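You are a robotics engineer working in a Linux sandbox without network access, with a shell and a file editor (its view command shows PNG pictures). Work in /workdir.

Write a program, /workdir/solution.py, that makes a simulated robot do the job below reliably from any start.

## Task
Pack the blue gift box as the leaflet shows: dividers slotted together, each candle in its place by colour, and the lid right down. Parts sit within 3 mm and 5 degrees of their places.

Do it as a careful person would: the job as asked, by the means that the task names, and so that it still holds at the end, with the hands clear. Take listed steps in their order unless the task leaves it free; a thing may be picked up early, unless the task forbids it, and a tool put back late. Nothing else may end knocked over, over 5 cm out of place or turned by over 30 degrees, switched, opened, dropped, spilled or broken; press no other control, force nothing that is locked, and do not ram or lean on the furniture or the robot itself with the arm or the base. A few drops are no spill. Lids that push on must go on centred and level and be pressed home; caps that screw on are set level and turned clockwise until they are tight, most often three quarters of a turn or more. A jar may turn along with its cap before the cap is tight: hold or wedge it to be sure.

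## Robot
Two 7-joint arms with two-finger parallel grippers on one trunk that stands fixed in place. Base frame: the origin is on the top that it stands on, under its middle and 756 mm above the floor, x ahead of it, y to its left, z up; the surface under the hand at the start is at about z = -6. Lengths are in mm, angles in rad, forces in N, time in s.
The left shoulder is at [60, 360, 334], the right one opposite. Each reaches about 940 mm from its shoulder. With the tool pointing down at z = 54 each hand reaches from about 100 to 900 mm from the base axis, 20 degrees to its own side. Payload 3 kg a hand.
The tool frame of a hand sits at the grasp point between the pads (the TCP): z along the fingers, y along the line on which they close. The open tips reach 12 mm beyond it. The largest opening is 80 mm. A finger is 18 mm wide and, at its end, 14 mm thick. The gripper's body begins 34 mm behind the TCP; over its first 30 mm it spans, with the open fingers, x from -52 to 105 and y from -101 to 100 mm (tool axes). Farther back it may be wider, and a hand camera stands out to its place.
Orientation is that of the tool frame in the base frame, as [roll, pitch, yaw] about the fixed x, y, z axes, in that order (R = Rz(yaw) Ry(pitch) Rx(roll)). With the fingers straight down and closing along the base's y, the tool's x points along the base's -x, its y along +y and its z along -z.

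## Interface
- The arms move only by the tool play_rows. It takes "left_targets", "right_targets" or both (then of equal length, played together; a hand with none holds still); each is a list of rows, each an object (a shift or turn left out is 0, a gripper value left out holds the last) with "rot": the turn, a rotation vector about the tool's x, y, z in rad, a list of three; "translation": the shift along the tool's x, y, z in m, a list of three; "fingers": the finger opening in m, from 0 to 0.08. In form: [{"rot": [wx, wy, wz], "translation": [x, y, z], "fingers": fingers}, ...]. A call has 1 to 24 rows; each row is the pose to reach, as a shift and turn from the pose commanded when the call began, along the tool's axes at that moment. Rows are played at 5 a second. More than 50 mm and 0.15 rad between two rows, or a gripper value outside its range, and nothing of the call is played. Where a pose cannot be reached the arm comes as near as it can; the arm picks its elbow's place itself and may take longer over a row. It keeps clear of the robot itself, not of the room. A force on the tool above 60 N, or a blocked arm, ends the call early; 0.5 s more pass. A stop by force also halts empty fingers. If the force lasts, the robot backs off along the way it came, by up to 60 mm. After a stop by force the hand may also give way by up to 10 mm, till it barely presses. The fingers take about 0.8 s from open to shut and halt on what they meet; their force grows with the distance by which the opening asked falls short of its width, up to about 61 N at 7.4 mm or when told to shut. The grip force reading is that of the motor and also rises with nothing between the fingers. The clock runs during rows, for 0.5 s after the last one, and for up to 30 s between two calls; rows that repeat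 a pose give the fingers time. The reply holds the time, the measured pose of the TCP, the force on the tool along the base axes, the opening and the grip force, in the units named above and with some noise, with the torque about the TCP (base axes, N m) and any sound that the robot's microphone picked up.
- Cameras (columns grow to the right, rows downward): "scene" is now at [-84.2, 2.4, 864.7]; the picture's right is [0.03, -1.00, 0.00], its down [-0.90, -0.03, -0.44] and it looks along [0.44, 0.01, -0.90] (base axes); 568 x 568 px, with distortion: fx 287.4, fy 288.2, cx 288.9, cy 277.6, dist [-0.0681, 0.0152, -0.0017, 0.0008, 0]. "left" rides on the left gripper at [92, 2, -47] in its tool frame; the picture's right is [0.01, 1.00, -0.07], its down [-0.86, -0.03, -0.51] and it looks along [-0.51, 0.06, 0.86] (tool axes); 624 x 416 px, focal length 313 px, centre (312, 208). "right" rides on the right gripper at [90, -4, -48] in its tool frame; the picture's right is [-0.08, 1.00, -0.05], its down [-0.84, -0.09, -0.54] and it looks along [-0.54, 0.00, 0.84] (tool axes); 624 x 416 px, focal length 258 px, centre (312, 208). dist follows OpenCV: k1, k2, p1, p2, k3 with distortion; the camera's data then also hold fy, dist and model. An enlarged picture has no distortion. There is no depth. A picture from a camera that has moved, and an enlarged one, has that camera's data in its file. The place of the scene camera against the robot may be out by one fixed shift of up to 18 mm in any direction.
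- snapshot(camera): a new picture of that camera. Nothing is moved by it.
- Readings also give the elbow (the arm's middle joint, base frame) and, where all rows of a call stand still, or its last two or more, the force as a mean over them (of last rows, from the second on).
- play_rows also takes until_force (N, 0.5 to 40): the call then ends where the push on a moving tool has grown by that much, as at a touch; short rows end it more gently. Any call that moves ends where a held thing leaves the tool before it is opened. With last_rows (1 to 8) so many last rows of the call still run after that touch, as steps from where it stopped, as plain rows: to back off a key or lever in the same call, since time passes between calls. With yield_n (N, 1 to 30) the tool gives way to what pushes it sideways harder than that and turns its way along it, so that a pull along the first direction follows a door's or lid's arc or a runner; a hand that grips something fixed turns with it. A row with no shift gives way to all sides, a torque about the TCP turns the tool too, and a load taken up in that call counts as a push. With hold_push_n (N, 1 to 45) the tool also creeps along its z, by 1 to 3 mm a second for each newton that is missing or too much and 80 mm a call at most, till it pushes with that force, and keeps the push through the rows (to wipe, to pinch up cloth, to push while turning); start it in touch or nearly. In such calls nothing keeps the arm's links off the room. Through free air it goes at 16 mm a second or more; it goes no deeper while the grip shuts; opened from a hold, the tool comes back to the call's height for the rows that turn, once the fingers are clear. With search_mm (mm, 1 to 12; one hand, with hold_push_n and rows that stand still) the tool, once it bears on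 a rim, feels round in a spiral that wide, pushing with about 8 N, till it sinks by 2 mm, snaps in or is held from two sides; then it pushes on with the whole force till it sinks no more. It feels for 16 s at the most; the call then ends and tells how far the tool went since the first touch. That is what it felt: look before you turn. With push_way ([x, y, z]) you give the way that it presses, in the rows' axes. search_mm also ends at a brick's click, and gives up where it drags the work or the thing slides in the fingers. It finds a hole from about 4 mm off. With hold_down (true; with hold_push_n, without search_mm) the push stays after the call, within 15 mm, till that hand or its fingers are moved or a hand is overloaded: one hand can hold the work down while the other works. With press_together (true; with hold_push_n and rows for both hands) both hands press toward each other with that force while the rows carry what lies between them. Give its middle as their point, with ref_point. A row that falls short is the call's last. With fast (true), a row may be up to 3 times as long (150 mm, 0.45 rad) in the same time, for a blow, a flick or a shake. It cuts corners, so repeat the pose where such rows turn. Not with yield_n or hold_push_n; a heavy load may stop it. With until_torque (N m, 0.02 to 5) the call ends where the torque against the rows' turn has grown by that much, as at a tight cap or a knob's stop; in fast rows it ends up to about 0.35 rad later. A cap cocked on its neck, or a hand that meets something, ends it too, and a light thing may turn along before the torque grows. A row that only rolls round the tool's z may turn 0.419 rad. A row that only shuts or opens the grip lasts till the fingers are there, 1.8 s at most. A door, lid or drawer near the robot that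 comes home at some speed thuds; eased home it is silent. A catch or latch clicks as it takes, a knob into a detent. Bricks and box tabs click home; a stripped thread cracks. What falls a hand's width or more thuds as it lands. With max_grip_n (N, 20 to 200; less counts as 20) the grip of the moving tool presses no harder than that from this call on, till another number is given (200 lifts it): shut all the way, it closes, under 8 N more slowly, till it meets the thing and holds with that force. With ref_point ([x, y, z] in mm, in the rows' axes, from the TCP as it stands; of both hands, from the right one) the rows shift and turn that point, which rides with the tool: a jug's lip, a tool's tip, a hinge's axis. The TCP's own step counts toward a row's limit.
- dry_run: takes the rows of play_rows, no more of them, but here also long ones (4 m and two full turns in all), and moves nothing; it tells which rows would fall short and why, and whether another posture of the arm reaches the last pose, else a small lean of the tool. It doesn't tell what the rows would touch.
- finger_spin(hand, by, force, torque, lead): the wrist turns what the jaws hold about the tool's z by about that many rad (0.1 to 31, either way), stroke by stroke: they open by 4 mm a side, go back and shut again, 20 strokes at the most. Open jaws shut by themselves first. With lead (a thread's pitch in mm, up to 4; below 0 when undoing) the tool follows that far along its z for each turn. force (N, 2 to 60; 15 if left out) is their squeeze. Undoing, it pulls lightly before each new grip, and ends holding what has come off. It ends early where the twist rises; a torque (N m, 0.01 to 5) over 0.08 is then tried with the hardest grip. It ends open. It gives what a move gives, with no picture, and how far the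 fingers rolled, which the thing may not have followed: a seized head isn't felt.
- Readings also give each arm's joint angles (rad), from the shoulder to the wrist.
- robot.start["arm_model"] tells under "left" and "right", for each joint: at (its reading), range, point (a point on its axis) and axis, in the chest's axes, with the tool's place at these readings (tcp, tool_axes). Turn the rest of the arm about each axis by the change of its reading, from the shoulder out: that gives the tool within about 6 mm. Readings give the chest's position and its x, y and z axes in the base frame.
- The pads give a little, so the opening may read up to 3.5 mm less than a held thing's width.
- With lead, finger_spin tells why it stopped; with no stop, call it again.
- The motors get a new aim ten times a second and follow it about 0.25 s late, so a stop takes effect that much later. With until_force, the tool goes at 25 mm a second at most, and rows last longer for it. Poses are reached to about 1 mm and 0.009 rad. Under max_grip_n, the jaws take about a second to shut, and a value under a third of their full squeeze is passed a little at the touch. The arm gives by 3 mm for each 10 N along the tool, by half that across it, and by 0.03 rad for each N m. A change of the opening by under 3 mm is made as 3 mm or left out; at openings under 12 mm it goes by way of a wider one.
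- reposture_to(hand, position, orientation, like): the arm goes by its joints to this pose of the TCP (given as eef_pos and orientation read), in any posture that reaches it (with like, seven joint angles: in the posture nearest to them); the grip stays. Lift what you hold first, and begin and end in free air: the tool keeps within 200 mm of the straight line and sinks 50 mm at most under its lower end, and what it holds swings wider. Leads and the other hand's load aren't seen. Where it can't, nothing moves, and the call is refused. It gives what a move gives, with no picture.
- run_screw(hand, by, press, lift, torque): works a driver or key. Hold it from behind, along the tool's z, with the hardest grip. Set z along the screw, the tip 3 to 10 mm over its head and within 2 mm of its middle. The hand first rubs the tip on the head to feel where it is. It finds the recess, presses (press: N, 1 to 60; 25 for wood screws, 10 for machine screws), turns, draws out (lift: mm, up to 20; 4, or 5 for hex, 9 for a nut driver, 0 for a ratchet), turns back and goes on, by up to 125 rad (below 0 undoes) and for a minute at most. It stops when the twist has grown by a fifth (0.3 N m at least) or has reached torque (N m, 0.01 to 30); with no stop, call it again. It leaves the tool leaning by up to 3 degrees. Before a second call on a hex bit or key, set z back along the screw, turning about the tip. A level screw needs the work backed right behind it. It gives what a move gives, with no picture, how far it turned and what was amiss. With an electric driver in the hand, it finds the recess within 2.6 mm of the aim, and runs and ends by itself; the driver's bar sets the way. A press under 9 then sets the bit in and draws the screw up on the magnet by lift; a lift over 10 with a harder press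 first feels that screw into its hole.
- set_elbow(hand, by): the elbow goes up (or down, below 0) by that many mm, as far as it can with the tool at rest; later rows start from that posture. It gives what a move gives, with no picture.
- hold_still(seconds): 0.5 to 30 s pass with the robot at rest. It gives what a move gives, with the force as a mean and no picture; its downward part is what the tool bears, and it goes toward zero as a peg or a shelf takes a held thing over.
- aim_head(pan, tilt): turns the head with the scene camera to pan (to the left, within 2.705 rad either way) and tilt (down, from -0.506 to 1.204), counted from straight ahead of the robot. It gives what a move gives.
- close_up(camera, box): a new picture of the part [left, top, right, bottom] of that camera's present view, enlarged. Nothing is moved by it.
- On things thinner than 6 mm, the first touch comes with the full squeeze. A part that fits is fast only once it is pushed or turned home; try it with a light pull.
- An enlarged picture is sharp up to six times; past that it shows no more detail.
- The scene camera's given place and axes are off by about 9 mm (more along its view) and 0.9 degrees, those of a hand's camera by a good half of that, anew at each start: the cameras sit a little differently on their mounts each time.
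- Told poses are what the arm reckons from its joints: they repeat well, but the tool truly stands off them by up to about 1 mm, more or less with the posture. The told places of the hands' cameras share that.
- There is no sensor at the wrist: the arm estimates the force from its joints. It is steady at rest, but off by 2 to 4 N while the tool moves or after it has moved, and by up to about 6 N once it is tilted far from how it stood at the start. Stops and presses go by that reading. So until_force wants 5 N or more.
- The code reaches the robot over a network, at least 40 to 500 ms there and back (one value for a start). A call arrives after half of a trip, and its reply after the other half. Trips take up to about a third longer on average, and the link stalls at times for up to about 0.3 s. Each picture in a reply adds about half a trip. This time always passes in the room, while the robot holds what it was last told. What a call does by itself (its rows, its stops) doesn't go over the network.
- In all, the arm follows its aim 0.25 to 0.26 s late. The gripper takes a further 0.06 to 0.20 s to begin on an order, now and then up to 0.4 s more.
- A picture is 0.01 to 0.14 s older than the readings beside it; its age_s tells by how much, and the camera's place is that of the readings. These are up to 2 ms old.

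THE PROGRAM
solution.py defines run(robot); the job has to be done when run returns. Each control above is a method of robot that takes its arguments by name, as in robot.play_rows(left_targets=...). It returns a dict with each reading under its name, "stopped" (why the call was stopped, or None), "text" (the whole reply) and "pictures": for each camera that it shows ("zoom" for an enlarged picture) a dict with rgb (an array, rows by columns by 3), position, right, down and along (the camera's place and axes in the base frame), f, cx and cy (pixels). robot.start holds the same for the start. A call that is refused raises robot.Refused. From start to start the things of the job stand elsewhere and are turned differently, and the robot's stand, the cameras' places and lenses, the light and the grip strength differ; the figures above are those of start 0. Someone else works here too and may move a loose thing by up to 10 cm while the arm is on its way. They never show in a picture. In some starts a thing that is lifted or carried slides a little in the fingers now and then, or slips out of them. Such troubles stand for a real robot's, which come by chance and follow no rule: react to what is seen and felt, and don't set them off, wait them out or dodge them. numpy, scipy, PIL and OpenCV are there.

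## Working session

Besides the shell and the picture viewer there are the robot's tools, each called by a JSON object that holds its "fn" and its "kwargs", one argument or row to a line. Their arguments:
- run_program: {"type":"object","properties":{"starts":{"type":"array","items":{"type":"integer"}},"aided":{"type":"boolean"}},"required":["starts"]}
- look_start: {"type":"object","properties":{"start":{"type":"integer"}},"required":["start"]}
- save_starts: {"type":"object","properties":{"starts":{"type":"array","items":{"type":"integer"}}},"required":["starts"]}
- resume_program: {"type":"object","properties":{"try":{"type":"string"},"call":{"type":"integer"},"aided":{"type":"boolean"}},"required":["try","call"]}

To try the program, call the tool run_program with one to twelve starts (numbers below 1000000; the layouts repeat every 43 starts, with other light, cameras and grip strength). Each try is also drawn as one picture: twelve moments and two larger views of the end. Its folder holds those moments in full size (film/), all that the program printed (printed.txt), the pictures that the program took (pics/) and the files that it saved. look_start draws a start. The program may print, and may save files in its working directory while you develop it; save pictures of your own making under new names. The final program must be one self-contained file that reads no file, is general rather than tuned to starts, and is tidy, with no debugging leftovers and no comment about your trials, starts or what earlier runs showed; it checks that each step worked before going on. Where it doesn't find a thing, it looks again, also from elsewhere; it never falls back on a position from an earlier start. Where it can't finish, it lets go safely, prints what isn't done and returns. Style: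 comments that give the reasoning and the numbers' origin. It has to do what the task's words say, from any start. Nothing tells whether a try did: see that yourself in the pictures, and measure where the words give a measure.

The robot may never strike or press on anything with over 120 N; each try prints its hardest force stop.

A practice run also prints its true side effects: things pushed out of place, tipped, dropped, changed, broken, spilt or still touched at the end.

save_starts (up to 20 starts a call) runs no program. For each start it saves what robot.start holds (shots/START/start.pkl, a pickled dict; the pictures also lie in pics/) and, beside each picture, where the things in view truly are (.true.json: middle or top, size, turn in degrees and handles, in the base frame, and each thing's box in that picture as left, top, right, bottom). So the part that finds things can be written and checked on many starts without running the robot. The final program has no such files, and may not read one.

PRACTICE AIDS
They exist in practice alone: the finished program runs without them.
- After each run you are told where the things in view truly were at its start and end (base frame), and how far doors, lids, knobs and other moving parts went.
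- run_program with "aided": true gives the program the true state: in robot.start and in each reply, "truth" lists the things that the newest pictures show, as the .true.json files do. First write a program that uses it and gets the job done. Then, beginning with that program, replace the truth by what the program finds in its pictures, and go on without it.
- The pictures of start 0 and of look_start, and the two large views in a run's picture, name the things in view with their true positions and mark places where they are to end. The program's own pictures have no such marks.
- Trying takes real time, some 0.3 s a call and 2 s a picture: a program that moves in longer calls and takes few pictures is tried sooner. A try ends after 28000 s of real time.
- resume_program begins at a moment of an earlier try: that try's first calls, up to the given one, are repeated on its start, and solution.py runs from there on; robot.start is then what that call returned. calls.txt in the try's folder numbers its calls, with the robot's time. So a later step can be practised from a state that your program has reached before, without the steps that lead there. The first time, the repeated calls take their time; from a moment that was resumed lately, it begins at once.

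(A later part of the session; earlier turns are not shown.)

```bash
cd /workdir && ls && ls dev && cat mk.sh && wc -l dev/p*.py dev/dbg.py && ls runs | tail -10
```

```text
dev
m.png
m2.png
mk.sh
mont.py
pics
runs
shots
show_truth.py
solution.py
start0
truth_all.txt
cal.pkl
collect.py
dbg.py
ed.py
kin0.py
layouts.pkl
layouts.py
off.py
old
p1_geom.py
p2_arm.py
p3_sight.py
p4_parts.py
p5_bench.py
p6_job.py
probe1.py
probe2.py
rec.py
replay.py
t1.py
t10.py
t11.py
t12.py
t13.py
t14.py
t2.py
t3.py
t4.py
t5.py
t6.py
t7.py
t8.py
t9.py
#!/bin/sh
cd /workdir; cat dev/p1_geom.py dev/p2_arm.py dev/p3_sight.py dev/p4_parts.py dev/p5_bench.py dev/p6_job.py $1 > solution.py; python3 -c "import ast;ast.parse(open('solution.py').read())"; wc -l solution.py
   231 dev/p1_geom.py
   283 dev/p2_arm.py
   292 dev/p3_sight.py
   205 dev/p4_parts.py
   415 dev/p5_bench.py
   705 dev/p6_job.py
    23 dev/probe1.py
    28 dev/probe2.py
   103 dev/dbg.py
  2285 total
019_start8
019_start9
020_start7
021_start11
021_start15
022_start11
022_start15
023_start14
023_start22
023_start8
```

```bash
cd /workdir && cat dev/p1_geom.py dev/p2_arm.py
```

```text
import collections
import contextlib
import copy
import functools
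import itertools

import cv2
import numpy as np
from scipy import ndimage
from scipy.spatial.distance import cdist
from scipy.spatial.transform import Rotation

HANDS = ("left", "right")
X, Y, Z = np.eye(3)


class Trouble(Exception):
    """A step did not work; its caller may look again and try anew."""


class Blocked(Trouble):
    """An arm has no free way to where it should go."""


# ---------------------------------------------------------------- geometry
# Poses are 4 x 4 matrices, lengths are in mm. A solid is convex and is kept as its planes
# (rows n, d with n.p + d > 0 outside), which serves both for clearance and for sight lines.

def unit(v):
    v = np.asarray(v, float)
    return v / (np.linalg.norm(v, axis=-1, keepdims=True) + 1e-12)


def pose(turn_matrix=np.eye(3), place=(0, 0, 0)):
    out = np.eye(4)
    out[:3, :3], out[:3, 3] = turn_matrix, place
    return out


def shift(*place):
    return pose(place=place)


def turn(vector):
    return pose(cv2.Rodrigues(np.array(vector, float))[0])


def twist(six):
    """The pose made of a shift (first three) and a rotation vector (last three)."""
    return shift(*six[:3]) @ turn(six[3:])


def untwist(frame):
    return np.r_[frame[:3, 3], Rotation.from_matrix(frame[:3, :3]).as_rotvec()]


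def inv(frame):
    return pose(frame[:3, :3].T, -frame[:3, :3].T @ frame[:3, 3])


def carry(frame, points):
    return np.asarray(points, float) @ frame[:3, :3].T + frame[:3, 3]


def about(point, move):
    """A move whose turn goes about a point instead of the origin."""
    return shift(*point) @ move @ shift(*-point)


def flat(x, y, z, yaw=0.0):
    return shift(x, y, z) @ turn(Z * yaw)


def raised(frame, by):
    return shift(0, 0, by) @ frame


def backed(tool, by):
    return tool @ shift(0, 0, -by)


def yaw_of(frame):
    return np.arctan2(frame[1, 0], frame[0, 0])


DOWN = pose(np.diag([-1.0, 1.0, -1.0]))  # the tool with its fingers straight down


def block(low, high):
    return np.r_[np.c_[np.eye(3), -np.array(high, float)], np.c_[-np.eye(3), low]]


def drum(radius, bottom, top):
    a = np.arange(16) * np.pi / 8
    return np.r_[np.c_[np.cos(a), np.sin(a), 0 * a, 0 * a - radius],
                 [[0, 0, 1, -top], [0, 0, -1, bottom]]]


def moved(frame, solids):
    back = inv(frame)
    return [planes @ back for planes in solids]


def clearance(centres, radii, solids):
    """The least gap between spheres (..., n, 3) and solids; it errs low beside an edge."""
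    points = centres.reshape(-1, 3).T
    gap = np.full(points.shape[1], 1e3)
    for planes in solids:
        gap = np.minimum(gap, (planes[:, :3] @ points + planes[:, 3:]).max(0))
    return (gap.reshape(centres.shape[:-1]) - radii).min(-1)


def sphere_gap(centres, radii, others):
    """The least gap between spheres (..., n, 3) and other spheres (rows x, y, z, r)."""
    spans = cdist(centres.reshape(-1, 3), others[:, :3]) - others[:, 3]
    return (spans.min(1).reshape(centres.shape[:-1]) - radii).min(-1)


def apart(balls, others):
    return sphere_gap(balls[:, :3], balls[:, 3], others)


def spheres(xs, ys, zs, radius):
    return np.array([(*p, radius) for p in itertools.product(xs, ys, zs)], float)


def swept(frames, balls):
    """The centres of spheres at each of several frames, and their radii."""
    frames = np.asarray(frames)
    return balls[:, :3] @ np.swapaxes(frames[..., :3, :3], -1, -2) + frames[..., None, :3, 3], balls[:, 3]


def carry_spheres(frame, balls):
    return np.c_[carry(frame, balls[:, :3]), balls[:, 3]]


# -------------------------------------------------------------- kinematics

def spin(axis, angles):
    return Rotation.from_rotvec(np.outer(angles, axis)).as_matrix()


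def apply(turns, vectors):
    return (turns @ vectors[..., None])[..., 0]


def angle_about(axis, u, v):
    """The turn about the axis that brings u nearest to v."""
    return np.arctan2(np.cross(u, v) @ axis, (u * v).sum(-1) - (u @ axis) * (v @ axis))


def two_angles(first, second, u, v, branch):
    """Turns about two crossing axes that take u to v (Paden and Kahan's second problem)."""
    c, normal = first @ second, np.cross(first, second)
    a = (v @ first - c * (u @ second)) / (1 - c * c)
    b = (u @ second - c * (v @ first)) / (1 - c * c)
    rest = ((v * v).sum(-1) - a * a - b * b - 2 * a * b * c) / (1 - c * c)
    via = np.outer(a, first) + np.outer(b, second) + np.outer(branch * np.sqrt(abs(rest)), normal)
    return angle_about(first, via, v), angle_about(second, u, via), rest > 0


class Chain:
    """One arm's joints, from the arm model that the robot gives at the start."""

    def __init__(self, model, chest):
        self.at = np.array(model["at"])
        self.low, self.high = np.array(model["range"]).T
        self.point = carry(chest, model["point"])
        self.axis = unit(np.array(model["axis"]) @ chest[:3, :3].T)
        axes = Rotation.from_matrix(np.array(model["tool_axes"]).T).as_matrix()
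        self.tool = chest @ pose(axes, model["tcp"])

    def forward(self, postures):
        """Tool poses, joint points and joint axes for rows of joint angles."""
        change = np.atleast_2d(postures) - self.at
        link = np.tile(np.eye(4), (len(change), 1, 1))
        points, axes = [], []
        for point, axis, angles in zip(self.point, self.axis, change.T):
            points.append(link[:, :3, :3] @ point + link[:, :3, 3])
            axes.append(link[:, :3, :3] @ axis)
            link[:, :3, :3] = link[:, :3, :3] @ spin(axis, angles)
            link[:, :3, 3] = points[-1] - link[:, :3, :3] @ point
        return link @ self.tool, points, axes

    def postures(self, tool, margin=0.05):
        """All postures for a tool pose. The last joint is swept; the rest then follows in
        closed form, as three axes meet in the shoulder and two in the wrist."""
        a, (shoulder, elbow, wrist, flange) = self.axis, self.point[[0, 3, 4, 6]]
        sweep = np.arange(self.low[6] + margin, self.high[6] - margin, 0.03) - self.at[6]
        q7, wrist_branch, shoulder_branch = (g.ravel() for g in np.meshgrid(sweep, [-1, 1], [-1, 1]))
        whole = tool @ inv(self.tool)
        link6 = whole[:3, :3] @ spin(a[6], -q7)
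        reach = carry(whole, flange) + link6 @ (wrist - flange) - shoulder
        upper, fore = np.linalg.norm(shoulder - elbow), np.linalg.norm(wrist - elbow)
        bend = (upper ** 2 + fore ** 2 - (reach ** 2).sum(1)) / (2 * upper * fore)
        folded = angle_about(a[3], wrist - elbow, shoulder - elbow)
        q4 = folded - np.sign(folded) * np.arccos(np.clip(bend, -1, 1))
        q5, q6, wrist_ok = two_angles(a[4], a[5], apply(link6.transpose(0, 2, 1), -reach),
                                      spin(a[3], -q4) @ (shoulder - elbow) + elbow - wrist, wrist_branch)
        link3 = link6 @ spin(a[5], -q6) @ spin(a[4], -q5) @ spin(a[3], -q4)
        q1, q2, shoulder_ok = two_angles(a[0], a[1], a[2], link3 @ a[2], shoulder_branch)
        q3 = angle_about(a[2], a[1], spin(a[1], -q2) @ spin(a[0], -q1) @ link3 @ a[1])
        q = (np.c_[q1, q2, q3, q4, q5, q6, q7] + self.at - self.low) % (2 * np.pi) + self.low
        inside = ((q > self.low + margin - 1e-6) & (q < self.high - margin)).all(1)
        return q[inside & wrist_ok & shoulder_ok & (abs(bend) < 0.99)]

    def strain(self, postures):
        """How awkward postures are: joints near their ends, a low elbow, a stretched arm, a
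        forearm rolled onto its back."""
        room = np.minimum(postures - self.low, self.high - postures)
        _, points, axes = self.forward(postures)
        stretch = np.linalg.norm(points[4] - points[0], axis=1) / self.length()
        return (3 * np.exp(-room / 0.15).sum(1) + 4 * axes[3][:, 2] ** 2
                + 0.3 * postures[:, 2] ** 2 + 3 * np.exp((stretch - 1) / 0.02)
                + 5 * (points[3][:, 2] < points[0][:, 2]) + 3 * np.maximum(0, abs(postures[:, 4]) - 1.5))

    def length(self):
        shoulder, elbow, wrist = self.point[[0, 3, 4]]
        return np.linalg.norm(shoulder - elbow) + np.linalg.norm(wrist - elbow)

    def links(self, postures):
        """Tool poses, and spheres (centres, radii) that cover the arm from shoulder to wrist.
        The links are about 120 mm thick in the pictures, and twice that across the joints."""
        tools, p, a = self.forward(postures)
        along = a[4] * ((p[3] - p[4]) * a[4]).sum(1, keepdims=True)
        balls = [(p[0] + side * 65 * a[1], 62) for side in (-1, 0, 1)]
        balls += [(p[0] + t * (p[2] - p[0]), 62) for t in (0.25, 0.5, 0.75)]
        balls += [(p[3] + side * 50 * a[3], 62) for side in (-1, 1)]
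        balls += [(p[4] + t * along, 58) for t in (1, 0.8, 0.6, 0.4, 0.2, 0)]
        balls += [(p[4] + t * along + side * 75 * a[5], 50) for side in (-1, 1) for t in (0, 0.25)]
        return tools, np.stack([b[0] for b in balls], 1), np.array([b[1] for b in balls], float)


# ------------------------------------------------------------------ motion

NO_SPHERES = np.zeros((0, 4))
HOVER = 75       # how far short of a grip the hand stops to look: the part then fills its picture
ELBOW_ROOM = 45  # between the two arms: the robot stops an arm some 30 mm short of the other
POLE = np.r_[spheres([-20], [0], range(0, 900, 60), 50), spheres([40], [0], [0], 40)]  # carries the head


def hand_spheres(gap, mount, camera_radius=21):
    """Spheres over fingers, gripper body, camera and flange, in the tool frame. The sizes are
    those of the robot's description; the body's slim waist is measured from pictures."""
    inner = gap / 2
    both = lambda *ys: [side * (inner + y) for side in (-1, 1) for y in ys]
    camera = mount[:3, 3] - 14 * Z
    return np.r_[spheres([-6, 0, 6], both(3, 11), [-3, 9], 3.3),
                 spheres([-4, 4], both(15), [-14], 6), spheres([-4, 4], both(18), [-26], 7),
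                 spheres([0], np.linspace(-82, 82, 11), [-55], 22),
                 spheres([0], np.linspace(-72, 72, 5), [-76], 32),
                 spheres([-41], [-7, 7], [-48, -64], 13),
                 [(*camera, camera_radius), (60, 0, -75, 18), (0, 0, -130, 50), (0, 0, -180, 55), (0, 0, -235, 55)],
                 spheres([0], [-55, 55], [-128], 35)]


class Arm:
    """One arm: its readings, its camera's mount, and moves that keep clear of known things."""

    def __init__(self, rig, name):
        self.rig, self.name = rig, name
        start = rig.readings
        self.side = 1 if name == "left" else -1
        self.chain = Chain(start["arm_model"][name],
                           pose(np.array(start["chest axes"]).T, start["chest position"]))
        self.aim = self.tool
        self.mount = inv(self.tool) @ told_pose(start["pictures"][name])
        self.part = self.grip = self.width = None  # what it holds, the tool's pose on that, the width there
        self.tries = 0                             # how often it has tried to put down what it holds
        self.failures = []                         # tool poses at which something went wrong
        self.bulk = np.array([ball for ball in hand_spheres(0, self.mount) if ball[3] > 24 or ball[0] > 70])
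        x, y, _ = self.chain.point[0]
        self.column = np.r_[spheres([x], [y], range(70, 300, 35), 60), spheres([x - 20, x - 80], [y], [10], 92)]
        self.guard = drum(105, 25, 400) @ shift(-x, -y, 0)  # round the column: the robot lets no hand in

    def read(self, what):
        return np.array(self.rig.readings[f"{self.name}_{what}"])

    @property
    def tool(self):
        return pose(Rotation.from_euler("xyz", self.read("orientation")).as_matrix(), self.read("eef_pos"))

    @property
    def gap(self):
        return float(self.read("finger_gap"))

    @property
    def other(self):
        return self.rig.arms["left" if self.name == "right" else "right"]

    @property
    def load(self):
        """Spheres over what the hand carries, in the tool frame."""
        return carry_spheres(inv(self.grip), self.part.spheres) if self.part else NO_SPHERES

    def body(self, posture=None, gap=None):
        """Spheres over links and hand, as the arm stands now or in a given posture."""
        tools, centres, radii = self.chain.links(self.read("joint angles") if posture is None else posture)
        hand = hand_spheres(self.gap if gap is None else gap, self.mount)
        return np.r_[np.c_[centres[0], radii], carry_spheres(self.tool if posture is None else tools[0], hand)]

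    def looking(self, point, yaw, distance, tilt=0.0):
        """The tool pose that has a point in the middle of the hand camera's picture."""
        attitude = turn(Z * yaw) @ DOWN @ turn(Y * tilt)
        return shift(*(point - carry(attitude @ self.mount, [0, 0, distance]))) @ attitude

    def hand_room(self, tools, solids, gap):
        """The hand's clearance at tool poses, from things and from the robot's fixed parts. The
        robot's own guard takes the camera to be smaller than it is."""
        hand = swept(tools, hand_spheres(gap, self.mount))
        return np.min([clearance(*hand, solids), sphere_gap(*hand, POLE),
                       clearance(*swept(tools, hand_spheres(gap, self.mount, 15)), [self.guard, self.other.guard])], axis=0)

    def link_room(self, postures, solids, beside):
        """The links' clearance from things, from the robot itself and from `beside` (spheres)."""
        tools, centres, radii = self.chain.links(postures)
        room = np.minimum(clearance(centres[:, 3:], radii[3:], solids + [self.other.guard]),  # the shoulder stays put
                          sphere_gap(centres, radii, np.r_[POLE, beside]) - 10)
        hand, sizes = swept(tools, self.bulk)
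        spans = np.linalg.norm(hand[:, :, None] - centres[:, None, :6], axis=-1)  # shoulder and upper arm
        return np.minimum(room, (spans - sizes[:, None] - radii[:6]).min((1, 2)))

    def plan(self, tools, solids, beside=NO_SPHERES):
        """(cost, posture) for the first tool pose, such that the others follow without a change
        of posture; the cost is infinite where there is none."""
        postures = costs = None
        for tool in tools[::-1]:
            options = self.chain.postures(tool)
            if len(options):
                options = options[self.link_room(options, solids, beside) > 12]
            if not len(options):
                return np.inf, None
            strain = self.chain.strain(options)
            if postures is not None:
                jump = np.linalg.norm(options[:, None] - postures, axis=-1)
                strain = np.maximum(strain, (costs + np.where(jump < 1.2, 2 * jump ** 2, np.inf)).min(1))
            postures, costs = options, strain
        costs = costs + 0.25 * np.linalg.norm(postures - self.read("joint angles"), axis=1)
        return costs.min(), postures[costs.argmin()]

    def route(self, goal, solids):
        """Closely spaced postures from here to the goal: straight through joint space where
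        that is free, else by the shortest of many random detours."""
        start, hand = self.read("joint angles"), np.r_[hand_spheres(self.gap, self.mount), self.load]
        beside = np.r_[self.other.body(), carry_spheres(self.other.tool, self.other.load)] + [0, 0, 0, 20]
        if apart(self.body(goal), beside) + 20 < ELBOW_ROOM - 5:
            raise Blocked(f"the {self.other.name} arm is in the way")

        def room(postures):
            tools = self.chain.forward(postures)[0]
            return np.min([self.link_room(postures, solids, beside), sphere_gap(*swept(tools, hand), beside),
                           clearance(*swept(tools, hand), solids), self.hand_room(tools, [], self.gap)], axis=0)

        ends = np.minimum(room(np.array([start, goal])), 20) - 2
        random = np.random.default_rng(0)
        thirds = np.linspace(start, goal, 4)[1:3]
        bends = random.normal(size=(400, 1, 7)) + 0.5 * random.normal(size=(400, 2, 7))
        detours = np.clip(thirds + bends * np.linspace(0, 0.7, 400)[:, None, None],
                          self.chain.low + 0.06, self.chain.high - 0.06)
        for vias in detours:
            knots = [start, *vias, goal]
            path = np.vstack([np.linspace(a, b, 2 + int(abs(b - a).max() / 0.08))
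                              for a, b in zip(knots, knots[1:])])
            # 18 mm are kept, except close to an end that is itself tighter.
            near = np.linalg.norm(path[:, None] - [start, goal], axis=-1)
            needed = np.minimum(18, (ends + 15 * near).min(1))
            if (room(path[::4]) > needed[::4]).all() and (room(path) > needed).all():
                return path
        raise Blocked(f"no free way for the {self.name} arm")

    def travel(self, tool, posture, solids):
        """Goes through free air by the joints, in legs so short that the robot's own way
        between their ends is the one that was checked."""
        path = self.route(posture, solids)
        tools = self.chain.forward(path)[0]
        tools[-1] = tool
        places = tools[:, :3, 3]

        def off_chord(points):
            return np.linalg.norm(np.cross(points - points[0], unit(points[-1] - points[0])), axis=1).max()

        def one_leg(i, j):
            steps = path[i:j + 1] - path[i]
            bent = np.linalg.norm(steps - np.outer(steps @ unit(steps[-1]), unit(steps[-1])), axis=1).max()
            sinks = min(places[i, 2], places[j, 2]) - places[i:j + 1, 2].min()
            return bent < 0.01 and sinks < 30 and off_chord(places[i:j + 1]) < 140

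        i = 0
        while i < len(path) - 1:
            j = next((j for j in range(len(path) - 1, i, -1) if one_leg(i, j)), i + 1)
            while j > i and not self.hop(tools[j], path[j]):
                j = (i + j) // 2
            if j == i:
                j += 1
                self.glide(tools[j])
            i = j

    def hop(self, tool, posture):
        """One leg by the joints. Returns False where the robot finds no way for it."""
        try:
            reply = self.rig.call("reposture_to", hand=self.name, position=tool[:3, 3].tolist(), like=posture.tolist(),
                                  orientation=Rotation.from_matrix(tool[:3, :3]).as_euler("xyz").tolist())
        except Trouble:
            return False
        self.aim = self.tool if reply["stopped"] else tool
        if reply["stopped"]:
            raise Trouble(f"the {self.name} arm was stopped: {reply['stopped']}")
        return True

    def rows(self, tool, step):
        move = untwist(inv(self.aim) @ tool)
        count = max(np.linalg.norm(move[:3]) / step, np.linalg.norm(move[3:]) / 0.1, 1)
        count = min(24, int(np.ceil(count)))
        return [{"translation": (move[:3] * k / count / 1000).tolist(), "rot": (move[3:] * k / count).tolist()}
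                for k in range(1, count + 1)]

    def reaches(self, tool):
        return "fall short" not in self.rig.call("dry_run", **{f"{self.name}_targets": self.rows(tool, 20)})["text"]

    def line(self, tool, step=20, **options):
        """A straight move of `step` mm a row. Returns why it stopped early, or None."""
        reply = self.rig.call("play_rows", **{f"{self.name}_targets": self.rows(tool, step)}, **options)
        stopped = reply["stopped"] or ("out of reach" if "out of reach" in reply["text"] else None)
        self.aim = self.tool if stopped else tool
        return stopped

    def settle(self, tool, within):
        """Comes down onto a pose until the readings agree with it. The joints stick by about
        0.5 mm against the way they last went, so each try ends going down, as the next move will."""
        aim = tool
        for _ in range(4):
            self.glide(raised(aim, 8))
            self.glide(aim, 3)
            miss = untwist(inv(self.tool) @ tool)
            if max(np.linalg.norm((tool - self.tool)[:2, 3]), 60 * np.linalg.norm(miss[3:])) < within:
                break
            aim = tool @ inv(self.tool) @ aim

    def glide(self, tool, step=20, **options):
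        """A straight move through what should be free air."""
        stopped = self.line(tool, step, **options)
        if stopped:
            raise Trouble(f"the {self.name} arm was stopped: {stopped}")

    def creep(self, tool):
        """The same close to things. It ends at a touch: 9 N is twice what the force reading errs by."""
        self.glide(tool, 4, until_force=9)

    def fingers(self, gap, **options):
        self.rig.call("play_rows", **{f"{self.name}_targets": [{"fingers": gap / 1000}] * 2}, **options)

    @contextlib.contextmanager
    def trying(self, tool):
        """Notes a tool pose at which the enclosed steps fail, so that the next plan differs."""
        try:
            yield
        except Trouble:
            self.failures.append(tool)
            raise

    def failures_near(self, tool):
        return sum(np.linalg.norm(untwist(inv(failed) @ tool) / [25, 25, 25, 0.35, 0.35, 0.35]) < 1 for failed in self.failures)

    def take_hold(self, part, width):
        self.part, self.grip, self.width, self.tries = part, inv(part.frame) @ self.tool, width, 0
        part.holder, part.lodged = self, False
        self.check_hold()

    def grips(self, width):
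        """Whether the opening fits a part's width; the pads give by up to 3.5 mm."""
        return max(width / 3, width - 5) < self.gap < width + 3

    def check_hold(self):
        """Brings the held part's pose up to date, or counts it as lost."""
        part = self.part
        part.frame = self.tool @ inv(self.grip)
        if not self.grips(self.width):
            self.part, part.holder, part.trust = None, None, 0.0
            raise Trouble(f"the {part.shape.name} isn't in the fingers")

    def lift(self, height):
        """Lifts the held part straight up till its foot is at a height, or as far as the arm can."""
        self.check_hold()
        self.line(raised(self.aim, max(0, height - self.part.foot)), 8)
        self.check_hold()

    def let_go(self, opening, way=raised):
        self.fingers(opening)
        self.part.holder, self.part = None, None
        self.line(way(self.aim, HOVER), 10)
        self.fingers(80)


class Rig:
    """The robot: its latest readings, its arms and its cameras."""

    def __init__(self, robot):
        self.robot = robot
        self.readings = dict(robot.start)
        self.lenses = dict(robot.start["pictures"])
        self.arms = {name: Arm(self, name) for name in HANDS}

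    def call(self, control, **arguments):
        try:
            reply = getattr(self.robot, control)(**arguments)
        except self.robot.Refused as refusal:
            raise Trouble(f"{control} was refused: {refusal}") from refusal
        self.readings.update(reply)
        return reply


def told_pose(picture):
    axes = np.array([picture["right"], picture["down"], picture["along"]]).T
    return pose(Rotation.from_matrix(axes).as_matrix(), picture["position"])
```

```bash
cd /workdir && cat dev/p3_sight.py dev/p4_parts.py
```

```text
# ------------------------------------------------------------------- sight
# Pictures are used as logarithms of their colours: a step across an edge is then the same
# under any exposure and colour cast. A tone says which way that step must go, seen from the
# edge's inner side.

LIGHT = np.array([1, 1, 1]) / 3
BLUE = np.array([-0.5, -0.5, 1])
PURPLE = np.array([0.5, -1, 0.5])
RED = np.array([1.0, -1, 0])
YELLOW = -BLUE
ANY = np.zeros(3)
FAINTEST = 0.045  # the weakest step that counts as an edge: about three times the grain

# The materials' RED and BLUE tones, and how far light and shade may shift each of the two.
COLOURS = {"purple": (0.24, 0.22, 0.15, 0.18), "yellow": (0.16, -0.95, 0.18, 0.38),
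           "cream": (0.05, -0.17, 0.13, 0.24), "blue": (-0.11, 0.26, 0.15, 0.17),
           "brown": (0.26, -0.50, 0.17, 0.32), "white": (0.02, 0.0, 0.13, 0.2)}


def likeness(log, colour):
    red, blue, red_range, blue_range = COLOURS[colour]
    return 1 / (1 + (((log @ RED - red) / red_range) ** 2 + ((log @ BLUE - blue) / blue_range) ** 2) ** 2)


def strength(rise, tone):
    """The size of a step in colour, counted the tone's way; with no tone, any way."""
    return np.where(tone.any(-1), (rise * tone).sum(-1),
                    0.7 * np.hypot(rise @ LIGHT, 1.5 * np.hypot(rise @ BLUE, rise @ RED)))


def cuts(solids, points, ways, begin=0.0):
    """Whether the lines from points along ways pass through a solid (pared by 0.15 mm, so that
    a thing does not hide its own edges)."""
    hit = np.zeros(len(points), bool)
    for planes in solids:
        height, rate = points @ planes[:, :3].T + planes[:, 3] + 0.15, ways @ planes[:, :3].T + 1e-12
        at = -height / rate
        hit |= np.where(rate < 0, at, begin).max(1, initial=begin) < np.where(rate > 0, at, 1).min(1, initial=1)
    return hit


def screened(balls, points, eye):
    """Whether spheres stand between points and an eye."""
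    ways, to_ball = eye - points, balls[:, :3] - points[:, None]
    along = np.clip((to_ball * ways[:, None]).sum(-1) / (ways ** 2).sum(-1)[:, None], 0, 1)
    return (np.linalg.norm(to_ball - along[..., None] * ways[:, None], axis=-1) < balls[:, 3] + 1).any(1)


def sample(image, pixels):
    return cv2.remap(image, np.clip(pixels, -1e4, 1e4).astype(np.float32), None, cv2.INTER_LINEAR,
                     borderMode=cv2.BORDER_REPLICATE)


class View:
    """A picture without distortion, its camera's pose, and the robot's spheres at that time."""

    def __init__(self, picture, correction, robot_spheres):
        self.told = told_pose(picture)
        self.frame = self.told @ correction
        gaps = np.linalg.norm(robot_spheres[:, :3] - self.eye, axis=1) - robot_spheres[:, 3]
        self.robot_spheres = robot_spheres[gaps > 10]  # all but the camera's own housing
        self.f, self.centre = picture["f"], np.array([picture["cx"], picture["cy"]]) - 0.5
        self.size = np.array(np.shape(picture["rgb"])[1::-1])
        # The offset keeps the grain of dark places from passing for edges.
        self.log = np.log(cv2.GaussianBlur(np.asarray(picture["rgb"], np.float32), (0, 0), 0.7) + 25)

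    @property
    def eye(self):
        return self.frame[:3, 3]

    def project(self, points):
        local = carry(inv(self.frame), points)
        return self.centre + self.f * local[..., :2] / np.maximum(local[..., 2:], 1)

    def grain(self, point):
        """The mm that a pixel spans at a point."""
        return np.linalg.norm(point - self.eye) / self.f

    def holds(self, pixels):
        return ((pixels > 3) & (pixels < self.size - 4)).all(-1)

    def shows(self, points, solids=()):
        return (self.holds(self.project(points)) & ~screened(self.robot_spheres, points, self.eye)
                & ~cuts(solids, points, self.eye - points))

    def colours(self, points):
        pixels = self.project(points)
        return sample(self.log, pixels.reshape(len(pixels), -1, 2)).reshape(np.shape(points))


def edge(a, b, inward, tone, outline=False, spacing=3.0):
    """Points on a straight edge, as rows: place, way along, way to the inner side, tone, and
    whether it counts only where it is the thing's outline."""
    a, b = np.array(a, float), np.array(b, float)
    count = max(1, int(np.linalg.norm(b - a) / spacing))
    places = a + np.outer((np.arange(count) + 0.5) / count, b - a)
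    return np.c_[places, np.tile(np.r_[unit(b - a), unit(inward), tone, outline], (count, 1))]


def mirrored(*edges):
    """Edges of one quarter, mirrored into all four."""
    rows = np.vstack(edges)
    return np.vstack([rows * np.r_[[x, y, 1] * 3, [1] * 4] for x in (1, -1) for y in (1, -1)])


def loop(x, y, z, inward, upward, tone, outline=False, spacing=3.0):
    """A level rectangle of edges with the half sides x and y."""
    return mirrored(edge([0, y, z], [x, y, z], [0, -inward, upward], tone, outline, spacing),
                    edge([x, 0, z], [x, y, z], [-inward, 0, upward], tone, outline, spacing))


def carry_edges(frame, rows):
    return np.c_[carry(frame, rows[:, :3]), rows[:, 3:6] @ frame[:3, :3].T, rows[:, 6:9] @ frame[:3, :3].T, rows[:, 9:]]


def facing_edges(thing, eye):
    """A thing's edges that it doesn't hide itself: their places in its own frame, and their rows
    in the base frame, with the inner side taken square to the line of sight."""
    local = thing.edges(eye)
    rows, own = carry_edges(thing.scaled, local), thing.solids
    points, ways = rows[:, :3], eye - rows[:, :3]
    across = np.cross(rows[:, 3:6], unit(ways))
    keep = ~cuts(own, points, ways) & (np.linalg.norm(across, axis=1) > 0.2)
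    rows[:, 6:9] = unit(across) * np.where((across * rows[:, 6:9]).sum(1, keepdims=True) < 0, -1, 1)
    keep &= ~((rows[:, 12] > 0) & cuts(own, points - 0.6 * rows[:, 6:9], ways, begin=-1.0))
    return local[keep, :3], rows[keep]


def trace(view, thing, hiders, reach):
    """Seeks a thing's visible edges within `reach` mm of where its pose puts them. Returns
    the edge points (thing's frame), the pixels found, their normals, and which were found."""
    local, rows = facing_edges(thing, view.eye)
    keep = view.shows(rows[:, :3], hiders)
    if keep.sum() < 3:
        return np.zeros((0, 3)), np.zeros((0, 2)), np.zeros((0, 2)), np.zeros(0, bool)
    points, along, across, tone = np.split(rows[keep, :12], 4, axis=1)
    pixels = view.project(points)
    tangent = unit(view.project(points + along) - pixels)
    normal = tangent[:, ::-1] * [1, -1]
    per_mm = ((view.project(points + across) - pixels) * normal).sum(1, keepdims=True)
    normal, per_mm = normal * np.sign(per_mm), abs(per_mm)
    ticks = np.arange(-20, 21)
    stride = np.maximum(0.6, reach * per_mm / 16)
    line = pixels[:, None] + (stride * ticks)[..., None] * normal[:, None]
    profile = np.mean([sample(view.log, line + (k * per_mm * tangent)[:, None])
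                       for k in (-1, -0.5, 0, 0.5, 1)], axis=0)
    step = strength(4 * ndimage.gaussian_filter1d(profile, 1.0, axis=1, order=1), tone[:, None])
    off = abs(stride * ticks / per_mm) / reach
    peak = (step >= np.roll(step, 1, 1)) & (step > np.roll(step, -1, 1)) & (off <= 1) & (step > FAINTEST)
    # Of several steps the nearer one wins, unless it is much the weaker.
    best = np.where(peak, np.sqrt(np.clip(step, 0, 0.4)) * (1 - 0.6 * off), -1).argmax(1).clip(1, 39)
    # A logarithm draws an edge toward its dark side, so its middle is taken on the plain values.
    plain = np.maximum(step, 0) * np.exp(profile @ LIGHT)
    weight = (plain * np.exp(-0.5 * ((ticks - ticks[best, None]) / 2.0) ** 2)) ** 2 + 1e-12
    found = (weight @ ticks / weight.sum(1))[:, None] * stride
    return local[keep], pixels + found * normal, normal / per_mm, peak.any(1)


def misses(view, thing, traced):
    """How far each edge point lies from the edge that was found for it, in mm."""
    points, pixels, normals, _ = traced
    return ((view.project(carry(thing.scaled, points)) - pixels) * normals).sum(1)


def support(views, thing, hiders=()):
    """The share of a thing's visible edge points that have an edge under them; nought where
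    its colour is wrong, and None where less than a third of it is in sight."""
    hits, shades, seen = [], [], 0
    for view in views:
        near = max(0.7, 1.2 * view.grain(thing.middle))
        traced = trace(view, thing, hiders, 2 * near)
        if not len(traced[0]):
            continue
        normal = 1.3 * unit(traced[2])
        ways = np.stack([normal, normal[:, ::-1] * [1, -1]])
        across, along = strength(sample(view.log, traced[1] + ways) - sample(view.log, traced[1] - ways), ANY)
        runs_right = along < 0.4 * across + FAINTEST / 5
        hits += list(traced[3] & runs_right & (abs(misses(view, thing, traced)) < near))
        seen += len(traced[0]) / len(facing_edges(thing, view.eye)[0])
        for colour, spots in thing.shape.patches.items():
            spots = carry(thing.scaled, spots)
            shades += list(likeness(view.colours(spots), colour)[view.shows(spots, hiders)])
    if seen < 1 / 3:
        return None
    return 0.0 if shades and np.mean(shades) < 0.3 else float(np.mean(hits))


def solve(pairs, traces, setter, spread, x, reach):
    """One robust least-squares step from x toward laying things' edges on the traced ones."""
    def errors(values):
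        setter(values)
        return np.concatenate([misses(*pair, traced)[traced[3]] for pair, traced in zip(pairs, traces)])

    miss, move = errors(x), np.zeros(len(x))
    slopes = np.array([errors(x + 1e-3 * nudge) - miss for nudge in np.diag(spread)]).T / 1e-3
    for tolerance in reach * np.geomspace(0.6, 0.15, 6):
        # Neighbouring points err alike, so each counts as a tenth of a measurement.
        weight = 0.1 / tolerance ** 2 / (1 + ((miss + slopes @ move) / tolerance) ** 2) ** 1.5
        move = -np.linalg.solve((slopes.T * weight) @ slopes + np.eye(len(x)), (slopes.T * weight) @ miss + x / spread)
    setter(x + move * spread)
    return x + move * spread


def adjust(pairs, setter, spread, reach, hiders=lambda thing: (), x=None):
    """Fits things to views. `setter(x)` moves things or cameras by the numbers x, which are
    expected within `spread` of zero. Edges are sought within `reach` mm, then ever nearer."""
    x = np.zeros(len(spread)) if x is None else x
    finest = max(1.0, 2 * min(view.grain(thing.middle) for view, thing in pairs))
    reach = max(reach, finest)
    for reach in np.geomspace(reach, finest, 2 + int(2.5 * np.log(reach / finest))):
        setter(x)
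        traces = [trace(view, thing, hiders(thing), reach) for view, thing in pairs]
        x = solve(pairs, traces, setter, np.array(spread, float), x, reach)
    return x


def fit(views, thing, hiders, reach, lean=1e-4, rise=12):
    """Fits one thing, which may lean by about `lean` rad and stand `rise` mm higher or lower.
    Returns its support."""
    begin, middle = thing.frame, thing.middle

    def setter(x):
        thing.frame = about(middle, twist(x)) @ begin

    adjust([(view, thing) for view in views], setter, [2 * reach, 2 * reach, rise, lean, lean, 0.3], reach, lambda _: hiders)
    return support(views, thing, hiders)


class Chart:
    """A view redrawn from above, at any level. A thing's level edges look the same there
    wherever it stands, so one stencil can be slid over the whole zone (lowest and highest x, y)."""

    def __init__(self, view, zone, cell, border):
        self.view, self.cell, self.pad = view, cell, int(border / cell) + 2
        axes = [np.arange(low - self.pad * cell, high + self.pad * cell, cell) for low, high in np.transpose(zone)]
        self.grid = np.stack(np.meshgrid(*axes, 0, indexing="ij"), -1)[:, :, 0]
        self.middle = self.grid.mean((0, 1))
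        self.soft = cv2.GaussianBlur(view.log, (0, 0), 0.4 * cell / view.grain(self.middle))
        self.level, self.edge_map, self.colour_map = map(functools.cache, (self.level, self.edge_map, self.colour_map))

    def level(self, z):
        pixels = self.view.project(self.grid + Z * z)
        image = sample(self.soft, pixels)
        slopes = [cv2.Sobel(image, -1, *order) / 4 for order in ((0, 1), (1, 0))]
        return image, slopes, self.view.holds(pixels)

    def edge_map(self, z, tone, sector):
        _, (dx, dy), inside = self.level(z)
        c, s = float(np.cos(sector * np.pi / 8)), float(np.sin(sector * np.pi / 8))
        tones = np.float32([tone] if any(tone) else [0.7 * LIGHT, BLUE, RED])
        across, along = (cv2.transform(rise, tones) for rise in (c * dx + s * dy, c * dy - s * dx))
        if not any(tone):
            across, along = (np.sqrt(np.einsum("ijk,ijk->ij", rise, rise)) for rise in (across, along))
        return cv2.dilate(np.clip((across - 1.5 * abs(along)) / 0.1, 0, 1) * inside, np.ones((2, 2)))

    def colour_map(self, z, colour):
        image, _, inside = self.level(z)
        return np.float32(likeness(image, colour) * inside)

    def window(self, image, offset):
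        i, j = self.pad + np.round(offset[:2] / self.cell).astype(int)
        return image[i:len(image) + i - 2 * self.pad, j:image.shape[1] + j - 2 * self.pad]

    def guesses(self, shape, level, tip, turns):
        """(score, pose) of the places where a shape may be that is tipped over by an angle, has
        its foot at a level and is turned by any angle between the two `turns`."""
        rest, best, yaws = shift(0, 0, level) @ shape.tipped(tip), 0, 0
        turns = np.arange(*turns, min(0.27, 2 * self.cell / shape.radius))
        for yaw in turns[:1] if isinstance(shape, Candle) and not tip else turns:
            thing = Thing(shape, flat(*self.middle, yaw) @ rest)
            rows = facing_edges(thing, self.view.eye)[1]
            # Steep edges, and those at the foot of a small thing, change with its place in the zone.
            rows = rows[(abs(rows[:, 5]) < 0.6) & ((rows[:, 2] > thing.middle[2] - 12) | (shape is LEAFLET))]
            edges = []
            for row in rows[::1 + len(rows) // 60]:
                sector = round(np.arctan2(row[7], row[6]) * 8 / np.pi) % (16 if row[9:12].any() else 8)
                edges.append(self.window(self.edge_map(5 * round(row[2] / 5), tuple(row[9:12]), sector), row[:3] - self.middle))
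            shades = [self.window(self.colour_map(10 * round(spot[2] / 10), colour), spot - self.middle)
                      for colour, spots in shape.patches.items() for spot in carry(thing.scaled, spots)] or [1]
            score = sum(edges) / len(edges) * np.sqrt(sum(shades) / len(shades))
            best, yaws = np.maximum(best, score), np.where(score > best, yaw, yaws)
        smooth = cv2.GaussianBlur(best, (0, 0), 0.6)
        tops = np.argwhere((smooth == cv2.dilate(smooth, np.ones((9, 9)))) & (best > 0.2))
        places = self.window(self.grid, np.zeros(2))
        return [(best[i, j], flat(*places[i, j], yaws[i, j]) @ rest) for i, j in tops]

    def things(self, shape, level, tips, turns):
        """The guesses for several tips, the likeliest first."""
        guesses = [guess for tip in tips for guess in self.guesses(shape, level, tip, turns)]
        return [Thing(shape, frame) for _, frame in sorted(guesses, key=lambda guess: -guess[0])]


# ------------------------------------------------------------------- parts
# The sizes are those of a set whose box is 148.5 mm long, measured from pictures. A set may be
# some percent larger or smaller; its scale is measured on the box. Each part's frame has its
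# origin under its middle, x along its length and z up.

BOARD = 10.8                           # thickness of the two boards on the bench
FLOOR, LEDGE, RIM = 2.3, 20.8, 34.1    # heights in the box; the lid comes down on the ledge
PITCH = 46.8                           # from one cell of the box to the next
CARD = 30.9                            # height of a divider, which is 2 mm thick
WAX_RADIUS, WAX = 19.5, 48.3           # a candle's radius and its height without the wick
LID_TOP = 43.4


class Shape:
    """What a kind of thing looks like. It is sought with its foot `level` mm over the bench,
    tipped over by one of the `tips` and turned by any angle between the two `turns`. Its `marks`
    are thin lines that tell its top from its foot."""

    def __init__(self, name, solids, bounds, edges, patches, count=1, level=0, tips=(0,), turns=(0, np.pi), marks=()):
        self.name, self.solids, self.rows, self.patches = name, solids, np.vstack(edges), patches
        self.count, self.level, self.tips, self.turns, self.marks = count, level, tips, turns, marks
        self.low, self.high = np.array(bounds, float)
        self.hull = block(*bounds)
        self.corners = np.array(list(itertools.product(*zip(*bounds))), float)
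        self.radius = np.linalg.norm(self.high - self.low) / 2

    def edges(self, eye):
        return self.rows

    def tipped(self, angle):
        """Its pose when tipped over sideways, with its lowest point and its middle at the origin."""
        corners = carry(turn(X * angle), self.corners * Thing.set_scale)
        return shift(*-corners.mean(0)[:2], -corners[:, 2].min()) @ turn(X * angle)

    def upended(self):
        """The move that swaps its top and its foot."""
        return shift(0, 0, self.high[2] * Thing.set_scale) @ turn(X * np.pi)


class Thing:
    """A shape at a pose. `trust` is the support that it had when last seen, nought if it is lost.
    A thing in the rack, in the box or in a hand has that as its `holder`."""
    set_scale = 1.0

    def __init__(self, shape, frame=np.eye(4)):
        self.shape, self.frame = shape, frame
        self.trust, self.holder = 0.0, None
        self.lodged = False  # whether its height was measured, so that it need not rest on the ground

    @property
    def scale(self):
        return 1.0 if self.shape is LEAFLET else self.set_scale

    @property
    def scaled(self):
        return self.frame * ([self.scale] * 3 + [1])

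    @property
    def middle(self):
        return self.corners.mean(0)

    @property
    def corners(self):
        return carry(self.scaled, self.shape.corners)

    @property
    def solids(self):
        return moved(self.frame, [planes * [1, 1, 1, self.scale] for planes in self.shape.solids])

    @property
    def spheres(self):
        """Spheres over it, in its own frame."""
        low, high = self.shape.low * self.scale, self.shape.high * self.scale
        radius = max(8, min(high - low) / 2)
        rows = [np.linspace(min(a + radius, (a + b) / 2), max(b - radius, (a + b) / 2), int(np.ceil((b - a) / radius / 1.5)))
                for a, b in zip(low, high)]
        return spheres(*rows, radius * 1.15)

    @property
    def foot(self):
        return carry(self.scaled, self.shape.rows[:, :3] if isinstance(self.shape, Candle) else self.shape.corners)[:, 2].min()

    @property
    def upright(self):
        return self.frame[2, 2] > 0.8

    @property
    def hull(self):
        return self.shape.hull * [1, 1, 1, self.scale] @ inv(self.frame)

    def edges(self, eye):
        """Its edges in its own frame. A loose divider may lie on wood, so any step counts there."""
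        rows = self.shape.edges(carry(np.linalg.inv(self.scaled), eye))
        return rows * ([1] * 9 + [0] * 3 + [1]) if self.shape in DIVIDERS and not self.holder else rows


def make_box():
    """A blue tray with a cream liner that stands out of it as a lip, bevelled at its top."""
    x, y, lip_x, lip_y, bevel, top_x, top_y, in_x, in_y = 74.25, 50.87, 71.4, 48.05, 32.3, 71.0, 47.6, 69.1, 45.7
    walls = [block([in_x, -y, 0], [x, y, LEDGE]), block([in_x, -top_y, 0], [top_x + 0.1, top_y, RIM]),
             block([-x, in_y, 0], [x, y, LEDGE]), block([-top_x, in_y, 0], [top_x, top_y + 0.1, RIM]),
             block([64.5, -4.5, 0], [in_x, 4.5, RIM])]  # the pair of ribs that guides the long divider
    return Shape("box", [block([-x, -y, 0], [x, y, FLOOR])] + walls + moved(turn(Z * np.pi), walls),
                 ([-x, -y, 0], [x, y, RIM]),
                 [loop(x, y, 0, 1, 1, BLUE, True), loop(x, y, LEDGE, 1, -1, BLUE, True),
                  mirrored(edge([x, y, 0], [x, y, LEDGE], [-1, -1, 0], BLUE, True)),
                  loop(lip_x, lip_y, LEDGE, 1, 1, LIGHT), loop(lip_x, lip_y, bevel, 1, 1, LIGHT),
                  loop(top_x, top_y, RIM, 1, 0, LIGHT), loop(in_x, in_y, RIM, -1, 0, LIGHT),
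                  loop(in_x, in_y, FLOOR, 1, 0, LIGHT)], {})


def make_lid():
    """Blue, with a crossed yellow ribbon 16 mm wide and a bow along its length."""
    x, y, top, ribbon = 74.25, 50.8, LID_TOP, 8
    return Shape("lid", [block([-x, -y, 0], [x, y, top]), block([-44, -9, top], [44, 9, top + 20])],
                 ([-x, -y, 0], [x, y, top]),
                 [loop(x, y, 0, 1, 1, BLUE, True), loop(x, y, top, 1, -1, BLUE, True),
                  mirrored(edge([x, y, 0], [x, y, top], [-1, -1, 0], BLUE, True),
                           edge([46, ribbon, top], [x, ribbon, top], -Y, YELLOW),
                           edge([ribbon, 11, top], [ribbon, y, top], -X, YELLOW),
                           edge([x, ribbon, 0], [x, ribbon, top], -Y, YELLOW),
                           edge([ribbon, y, 0], [ribbon, y, top], -X, YELLOW))],
                 {"blue": list(itertools.product([-45, 45], [-32, 32], [top]))}, level=BOARD)


def make_divider(name, count, half, slot):
    """A card with cut corners. The long one has two slots from above, `slot` mm from its middle;
    the short one has one from below. Each slot goes half way."""
    brown = YELLOW / 2 + RED / 2
    low, high = (CARD / 2, CARD - 3) if slot else (3, CARD / 2)
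    stretches = {CARD: [(0, slot - 4), (slot + 4, half - 3)] if slot else [(0, half - 3)],
                 0: [(0 if slot else 4, half - 3)]}
    edges = [edge([half, 1, 3], [half, 1, CARD - 3], [-1, -1, 0], brown, True, 2)]
    edges += [edge([a, 1, z], [b, 1, z], [0, -1, -1 if z else 1], brown, True)
              for z, spans in stretches.items() for a, b in spans]
    edges += [edge([x, 0, z], [x, 0.2, z], [-1, 0, np.sign(CARD / 2 - z)], brown, True, 0.1)  # corners, seen edge-on
              for x, z in ((half, 3), (half - 3, 0), (half, CARD - 3), (half - 3, CARD))]
    edges += [edge([slot + side * 1.3, 1, low], [slot + side * 1.3, 1, high], [side, -1, 0], brown, True)
              for side in ((-1, 1) if slot else (1,))]
    return Shape(name, [block([-half, -1, 0], [half, 1, CARD])], ([-half, -1, 0], [half, 1, CARD]),
                 [mirrored(*edges)], {"brown": list(itertools.product([-35, -12, 12, 35], [0], [20]))},
                 count, BOARD, (0, np.pi / 2),
                 marks=[np.linspace([x, y, low + 2], [x, y, high - 2], 5) for x in {slot, -slot} for y in (1, -1)])


def make_rack():
    """The block in whose three grooves the dividers stand, on the near half of a dark board."""
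    bounds = [-82, -58, 0], [82, 58, 11.3]
    return Shape("rack", [block(*bounds), block([-128, -177, -BOARD], [128, 100, 0])], bounds,
                 [loop(82, 58, 11.3, 1, 0, LIGHT + RED)],
                 {"brown": list(itertools.product([-65, 65], [-45, -20, 20], [11.3]))}, level=BOARD)


def make_board():
    """The pale wooden board that the lid lies on. Its sides may each be a tenth longer or shorter."""
    return Shape("board", [], ([-136, -133, 0], [136, 133, BOARD]), [loop(136, 133, BOARD, 1, 0, RED / 2, spacing=8)], {})


class Candle(Shape):
    def __init__(self, colour, tone):
        self.tone = tone
        angles = np.arange(36) * np.pi / 18
        out = np.c_[np.cos(angles), np.sin(angles), 0 * angles]
        rings = [np.c_[out * WAX_RADIUS + Z * z, np.cross(Z, out), -out, np.zeros((36, 4))] for z in (0.8, WAX)]
        super().__init__(f"{colour} candle", [drum(WAX_RADIUS - 0.35, 0.8, WAX), drum(1, WAX, WAX + 6)],
                         ([-WAX_RADIUS, -WAX_RADIUS, 0], [WAX_RADIUS, WAX_RADIUS, WAX]), rings,
                         {colour: [(0, y, z) for y in (-7, 7) for z in (10, 27, 44)]},
                         2, BOARD / 2, (0, np.pi / 2), marks=[np.outer(WAX + np.arange(2.5, 6.6), Z)])
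        self.hull = drum(WAX_RADIUS, 0, WAX)

    def edges(self, eye):
        """Its two rims, and the two lines along which the eye's sight grazes its side."""
        bearing, half = np.arctan2(eye[1], eye[0]), np.arccos(WAX_RADIUS / max(np.hypot(*eye[:2]), WAX_RADIUS))
        sides = [WAX_RADIUS * np.array([np.cos(a), np.sin(a), 0]) for a in (bearing - half, bearing + half)]
        rings = self.rows.copy()
        side_shows = ((eye - rings[:, :3]) * rings[:, 6:9]).sum(1) < 0
        end_shows = (eye[2] - rings[:, 2]) * (rings[:, 2] - WAX / 2) > 0
        rings[side_shows != end_shows, 9:12] = self.tone
        rings[:, 8] = np.sign(WAX / 2 - rings[:, 2])
        return np.vstack([rings] + [edge(side + 2 * Z, side + (WAX - 2) * Z, -side, self.tone) for side in sides])


# The leaflet is an A3 sheet on an easel. SHEET takes its own frame (x to the right from its
# middle, y up from its lower edge) into that of the easel, whose base is 193 mm deep.
SHEET = shift(0, -100, 11) @ turn(X * np.radians(58.7))


def make_leaflet():
    easel = np.r_[block([-210, -100, 0], [210, 96, 264]), moved(SHEET, [np.array([[0, 0, 1, 0]])])[0]]
    shape = Shape("leaflet", [easel], ([-210, -100, 0], [210, 96, 266]),
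                  [carry_edges(SHEET @ shift(0, 148.5, 0), loop(210, 148.5, 0, 1, 0, LIGHT, spacing=10)),
                   carry_edges(SHEET @ shift(124, 63, 0), loop(68, 46.5, 0, 1, 0, -LIGHT, spacing=10))],
                  {"blue": carry(SHEET, [[85, 40, 0], [160, 40, 0], [85, 92, 0], [160, 92, 0], [-70, 55, 0], [-10, 42, 0]]),
                   "white": carry(SHEET, [[100, 282, 0], [180, 282, 0], [-165, 232, 0]])},
                  turns=(-np.pi / 2 - 0.8, -np.pi / 2 + 0.8))  # it faces the robot
    shape.hull = easel
    return shape


BOX, LID, RACK, LID_BOARD, LEAFLET = make_box(), make_lid(), make_rack(), make_board(), make_leaflet()
DIVIDERS = LONG, SHORT = make_divider("long divider", 1, 68.35, PITCH / 2), make_divider("short divider", 2, 45.0, 0)
CANDLES = {"purple": Candle("purple", PURPLE), "yellow": Candle("yellow", YELLOW), "cream": Candle("cream", ANY)}
GROOVES = 43.3, 0.0, -43.3  # where the long divider and the two short ones stand across the rack
```

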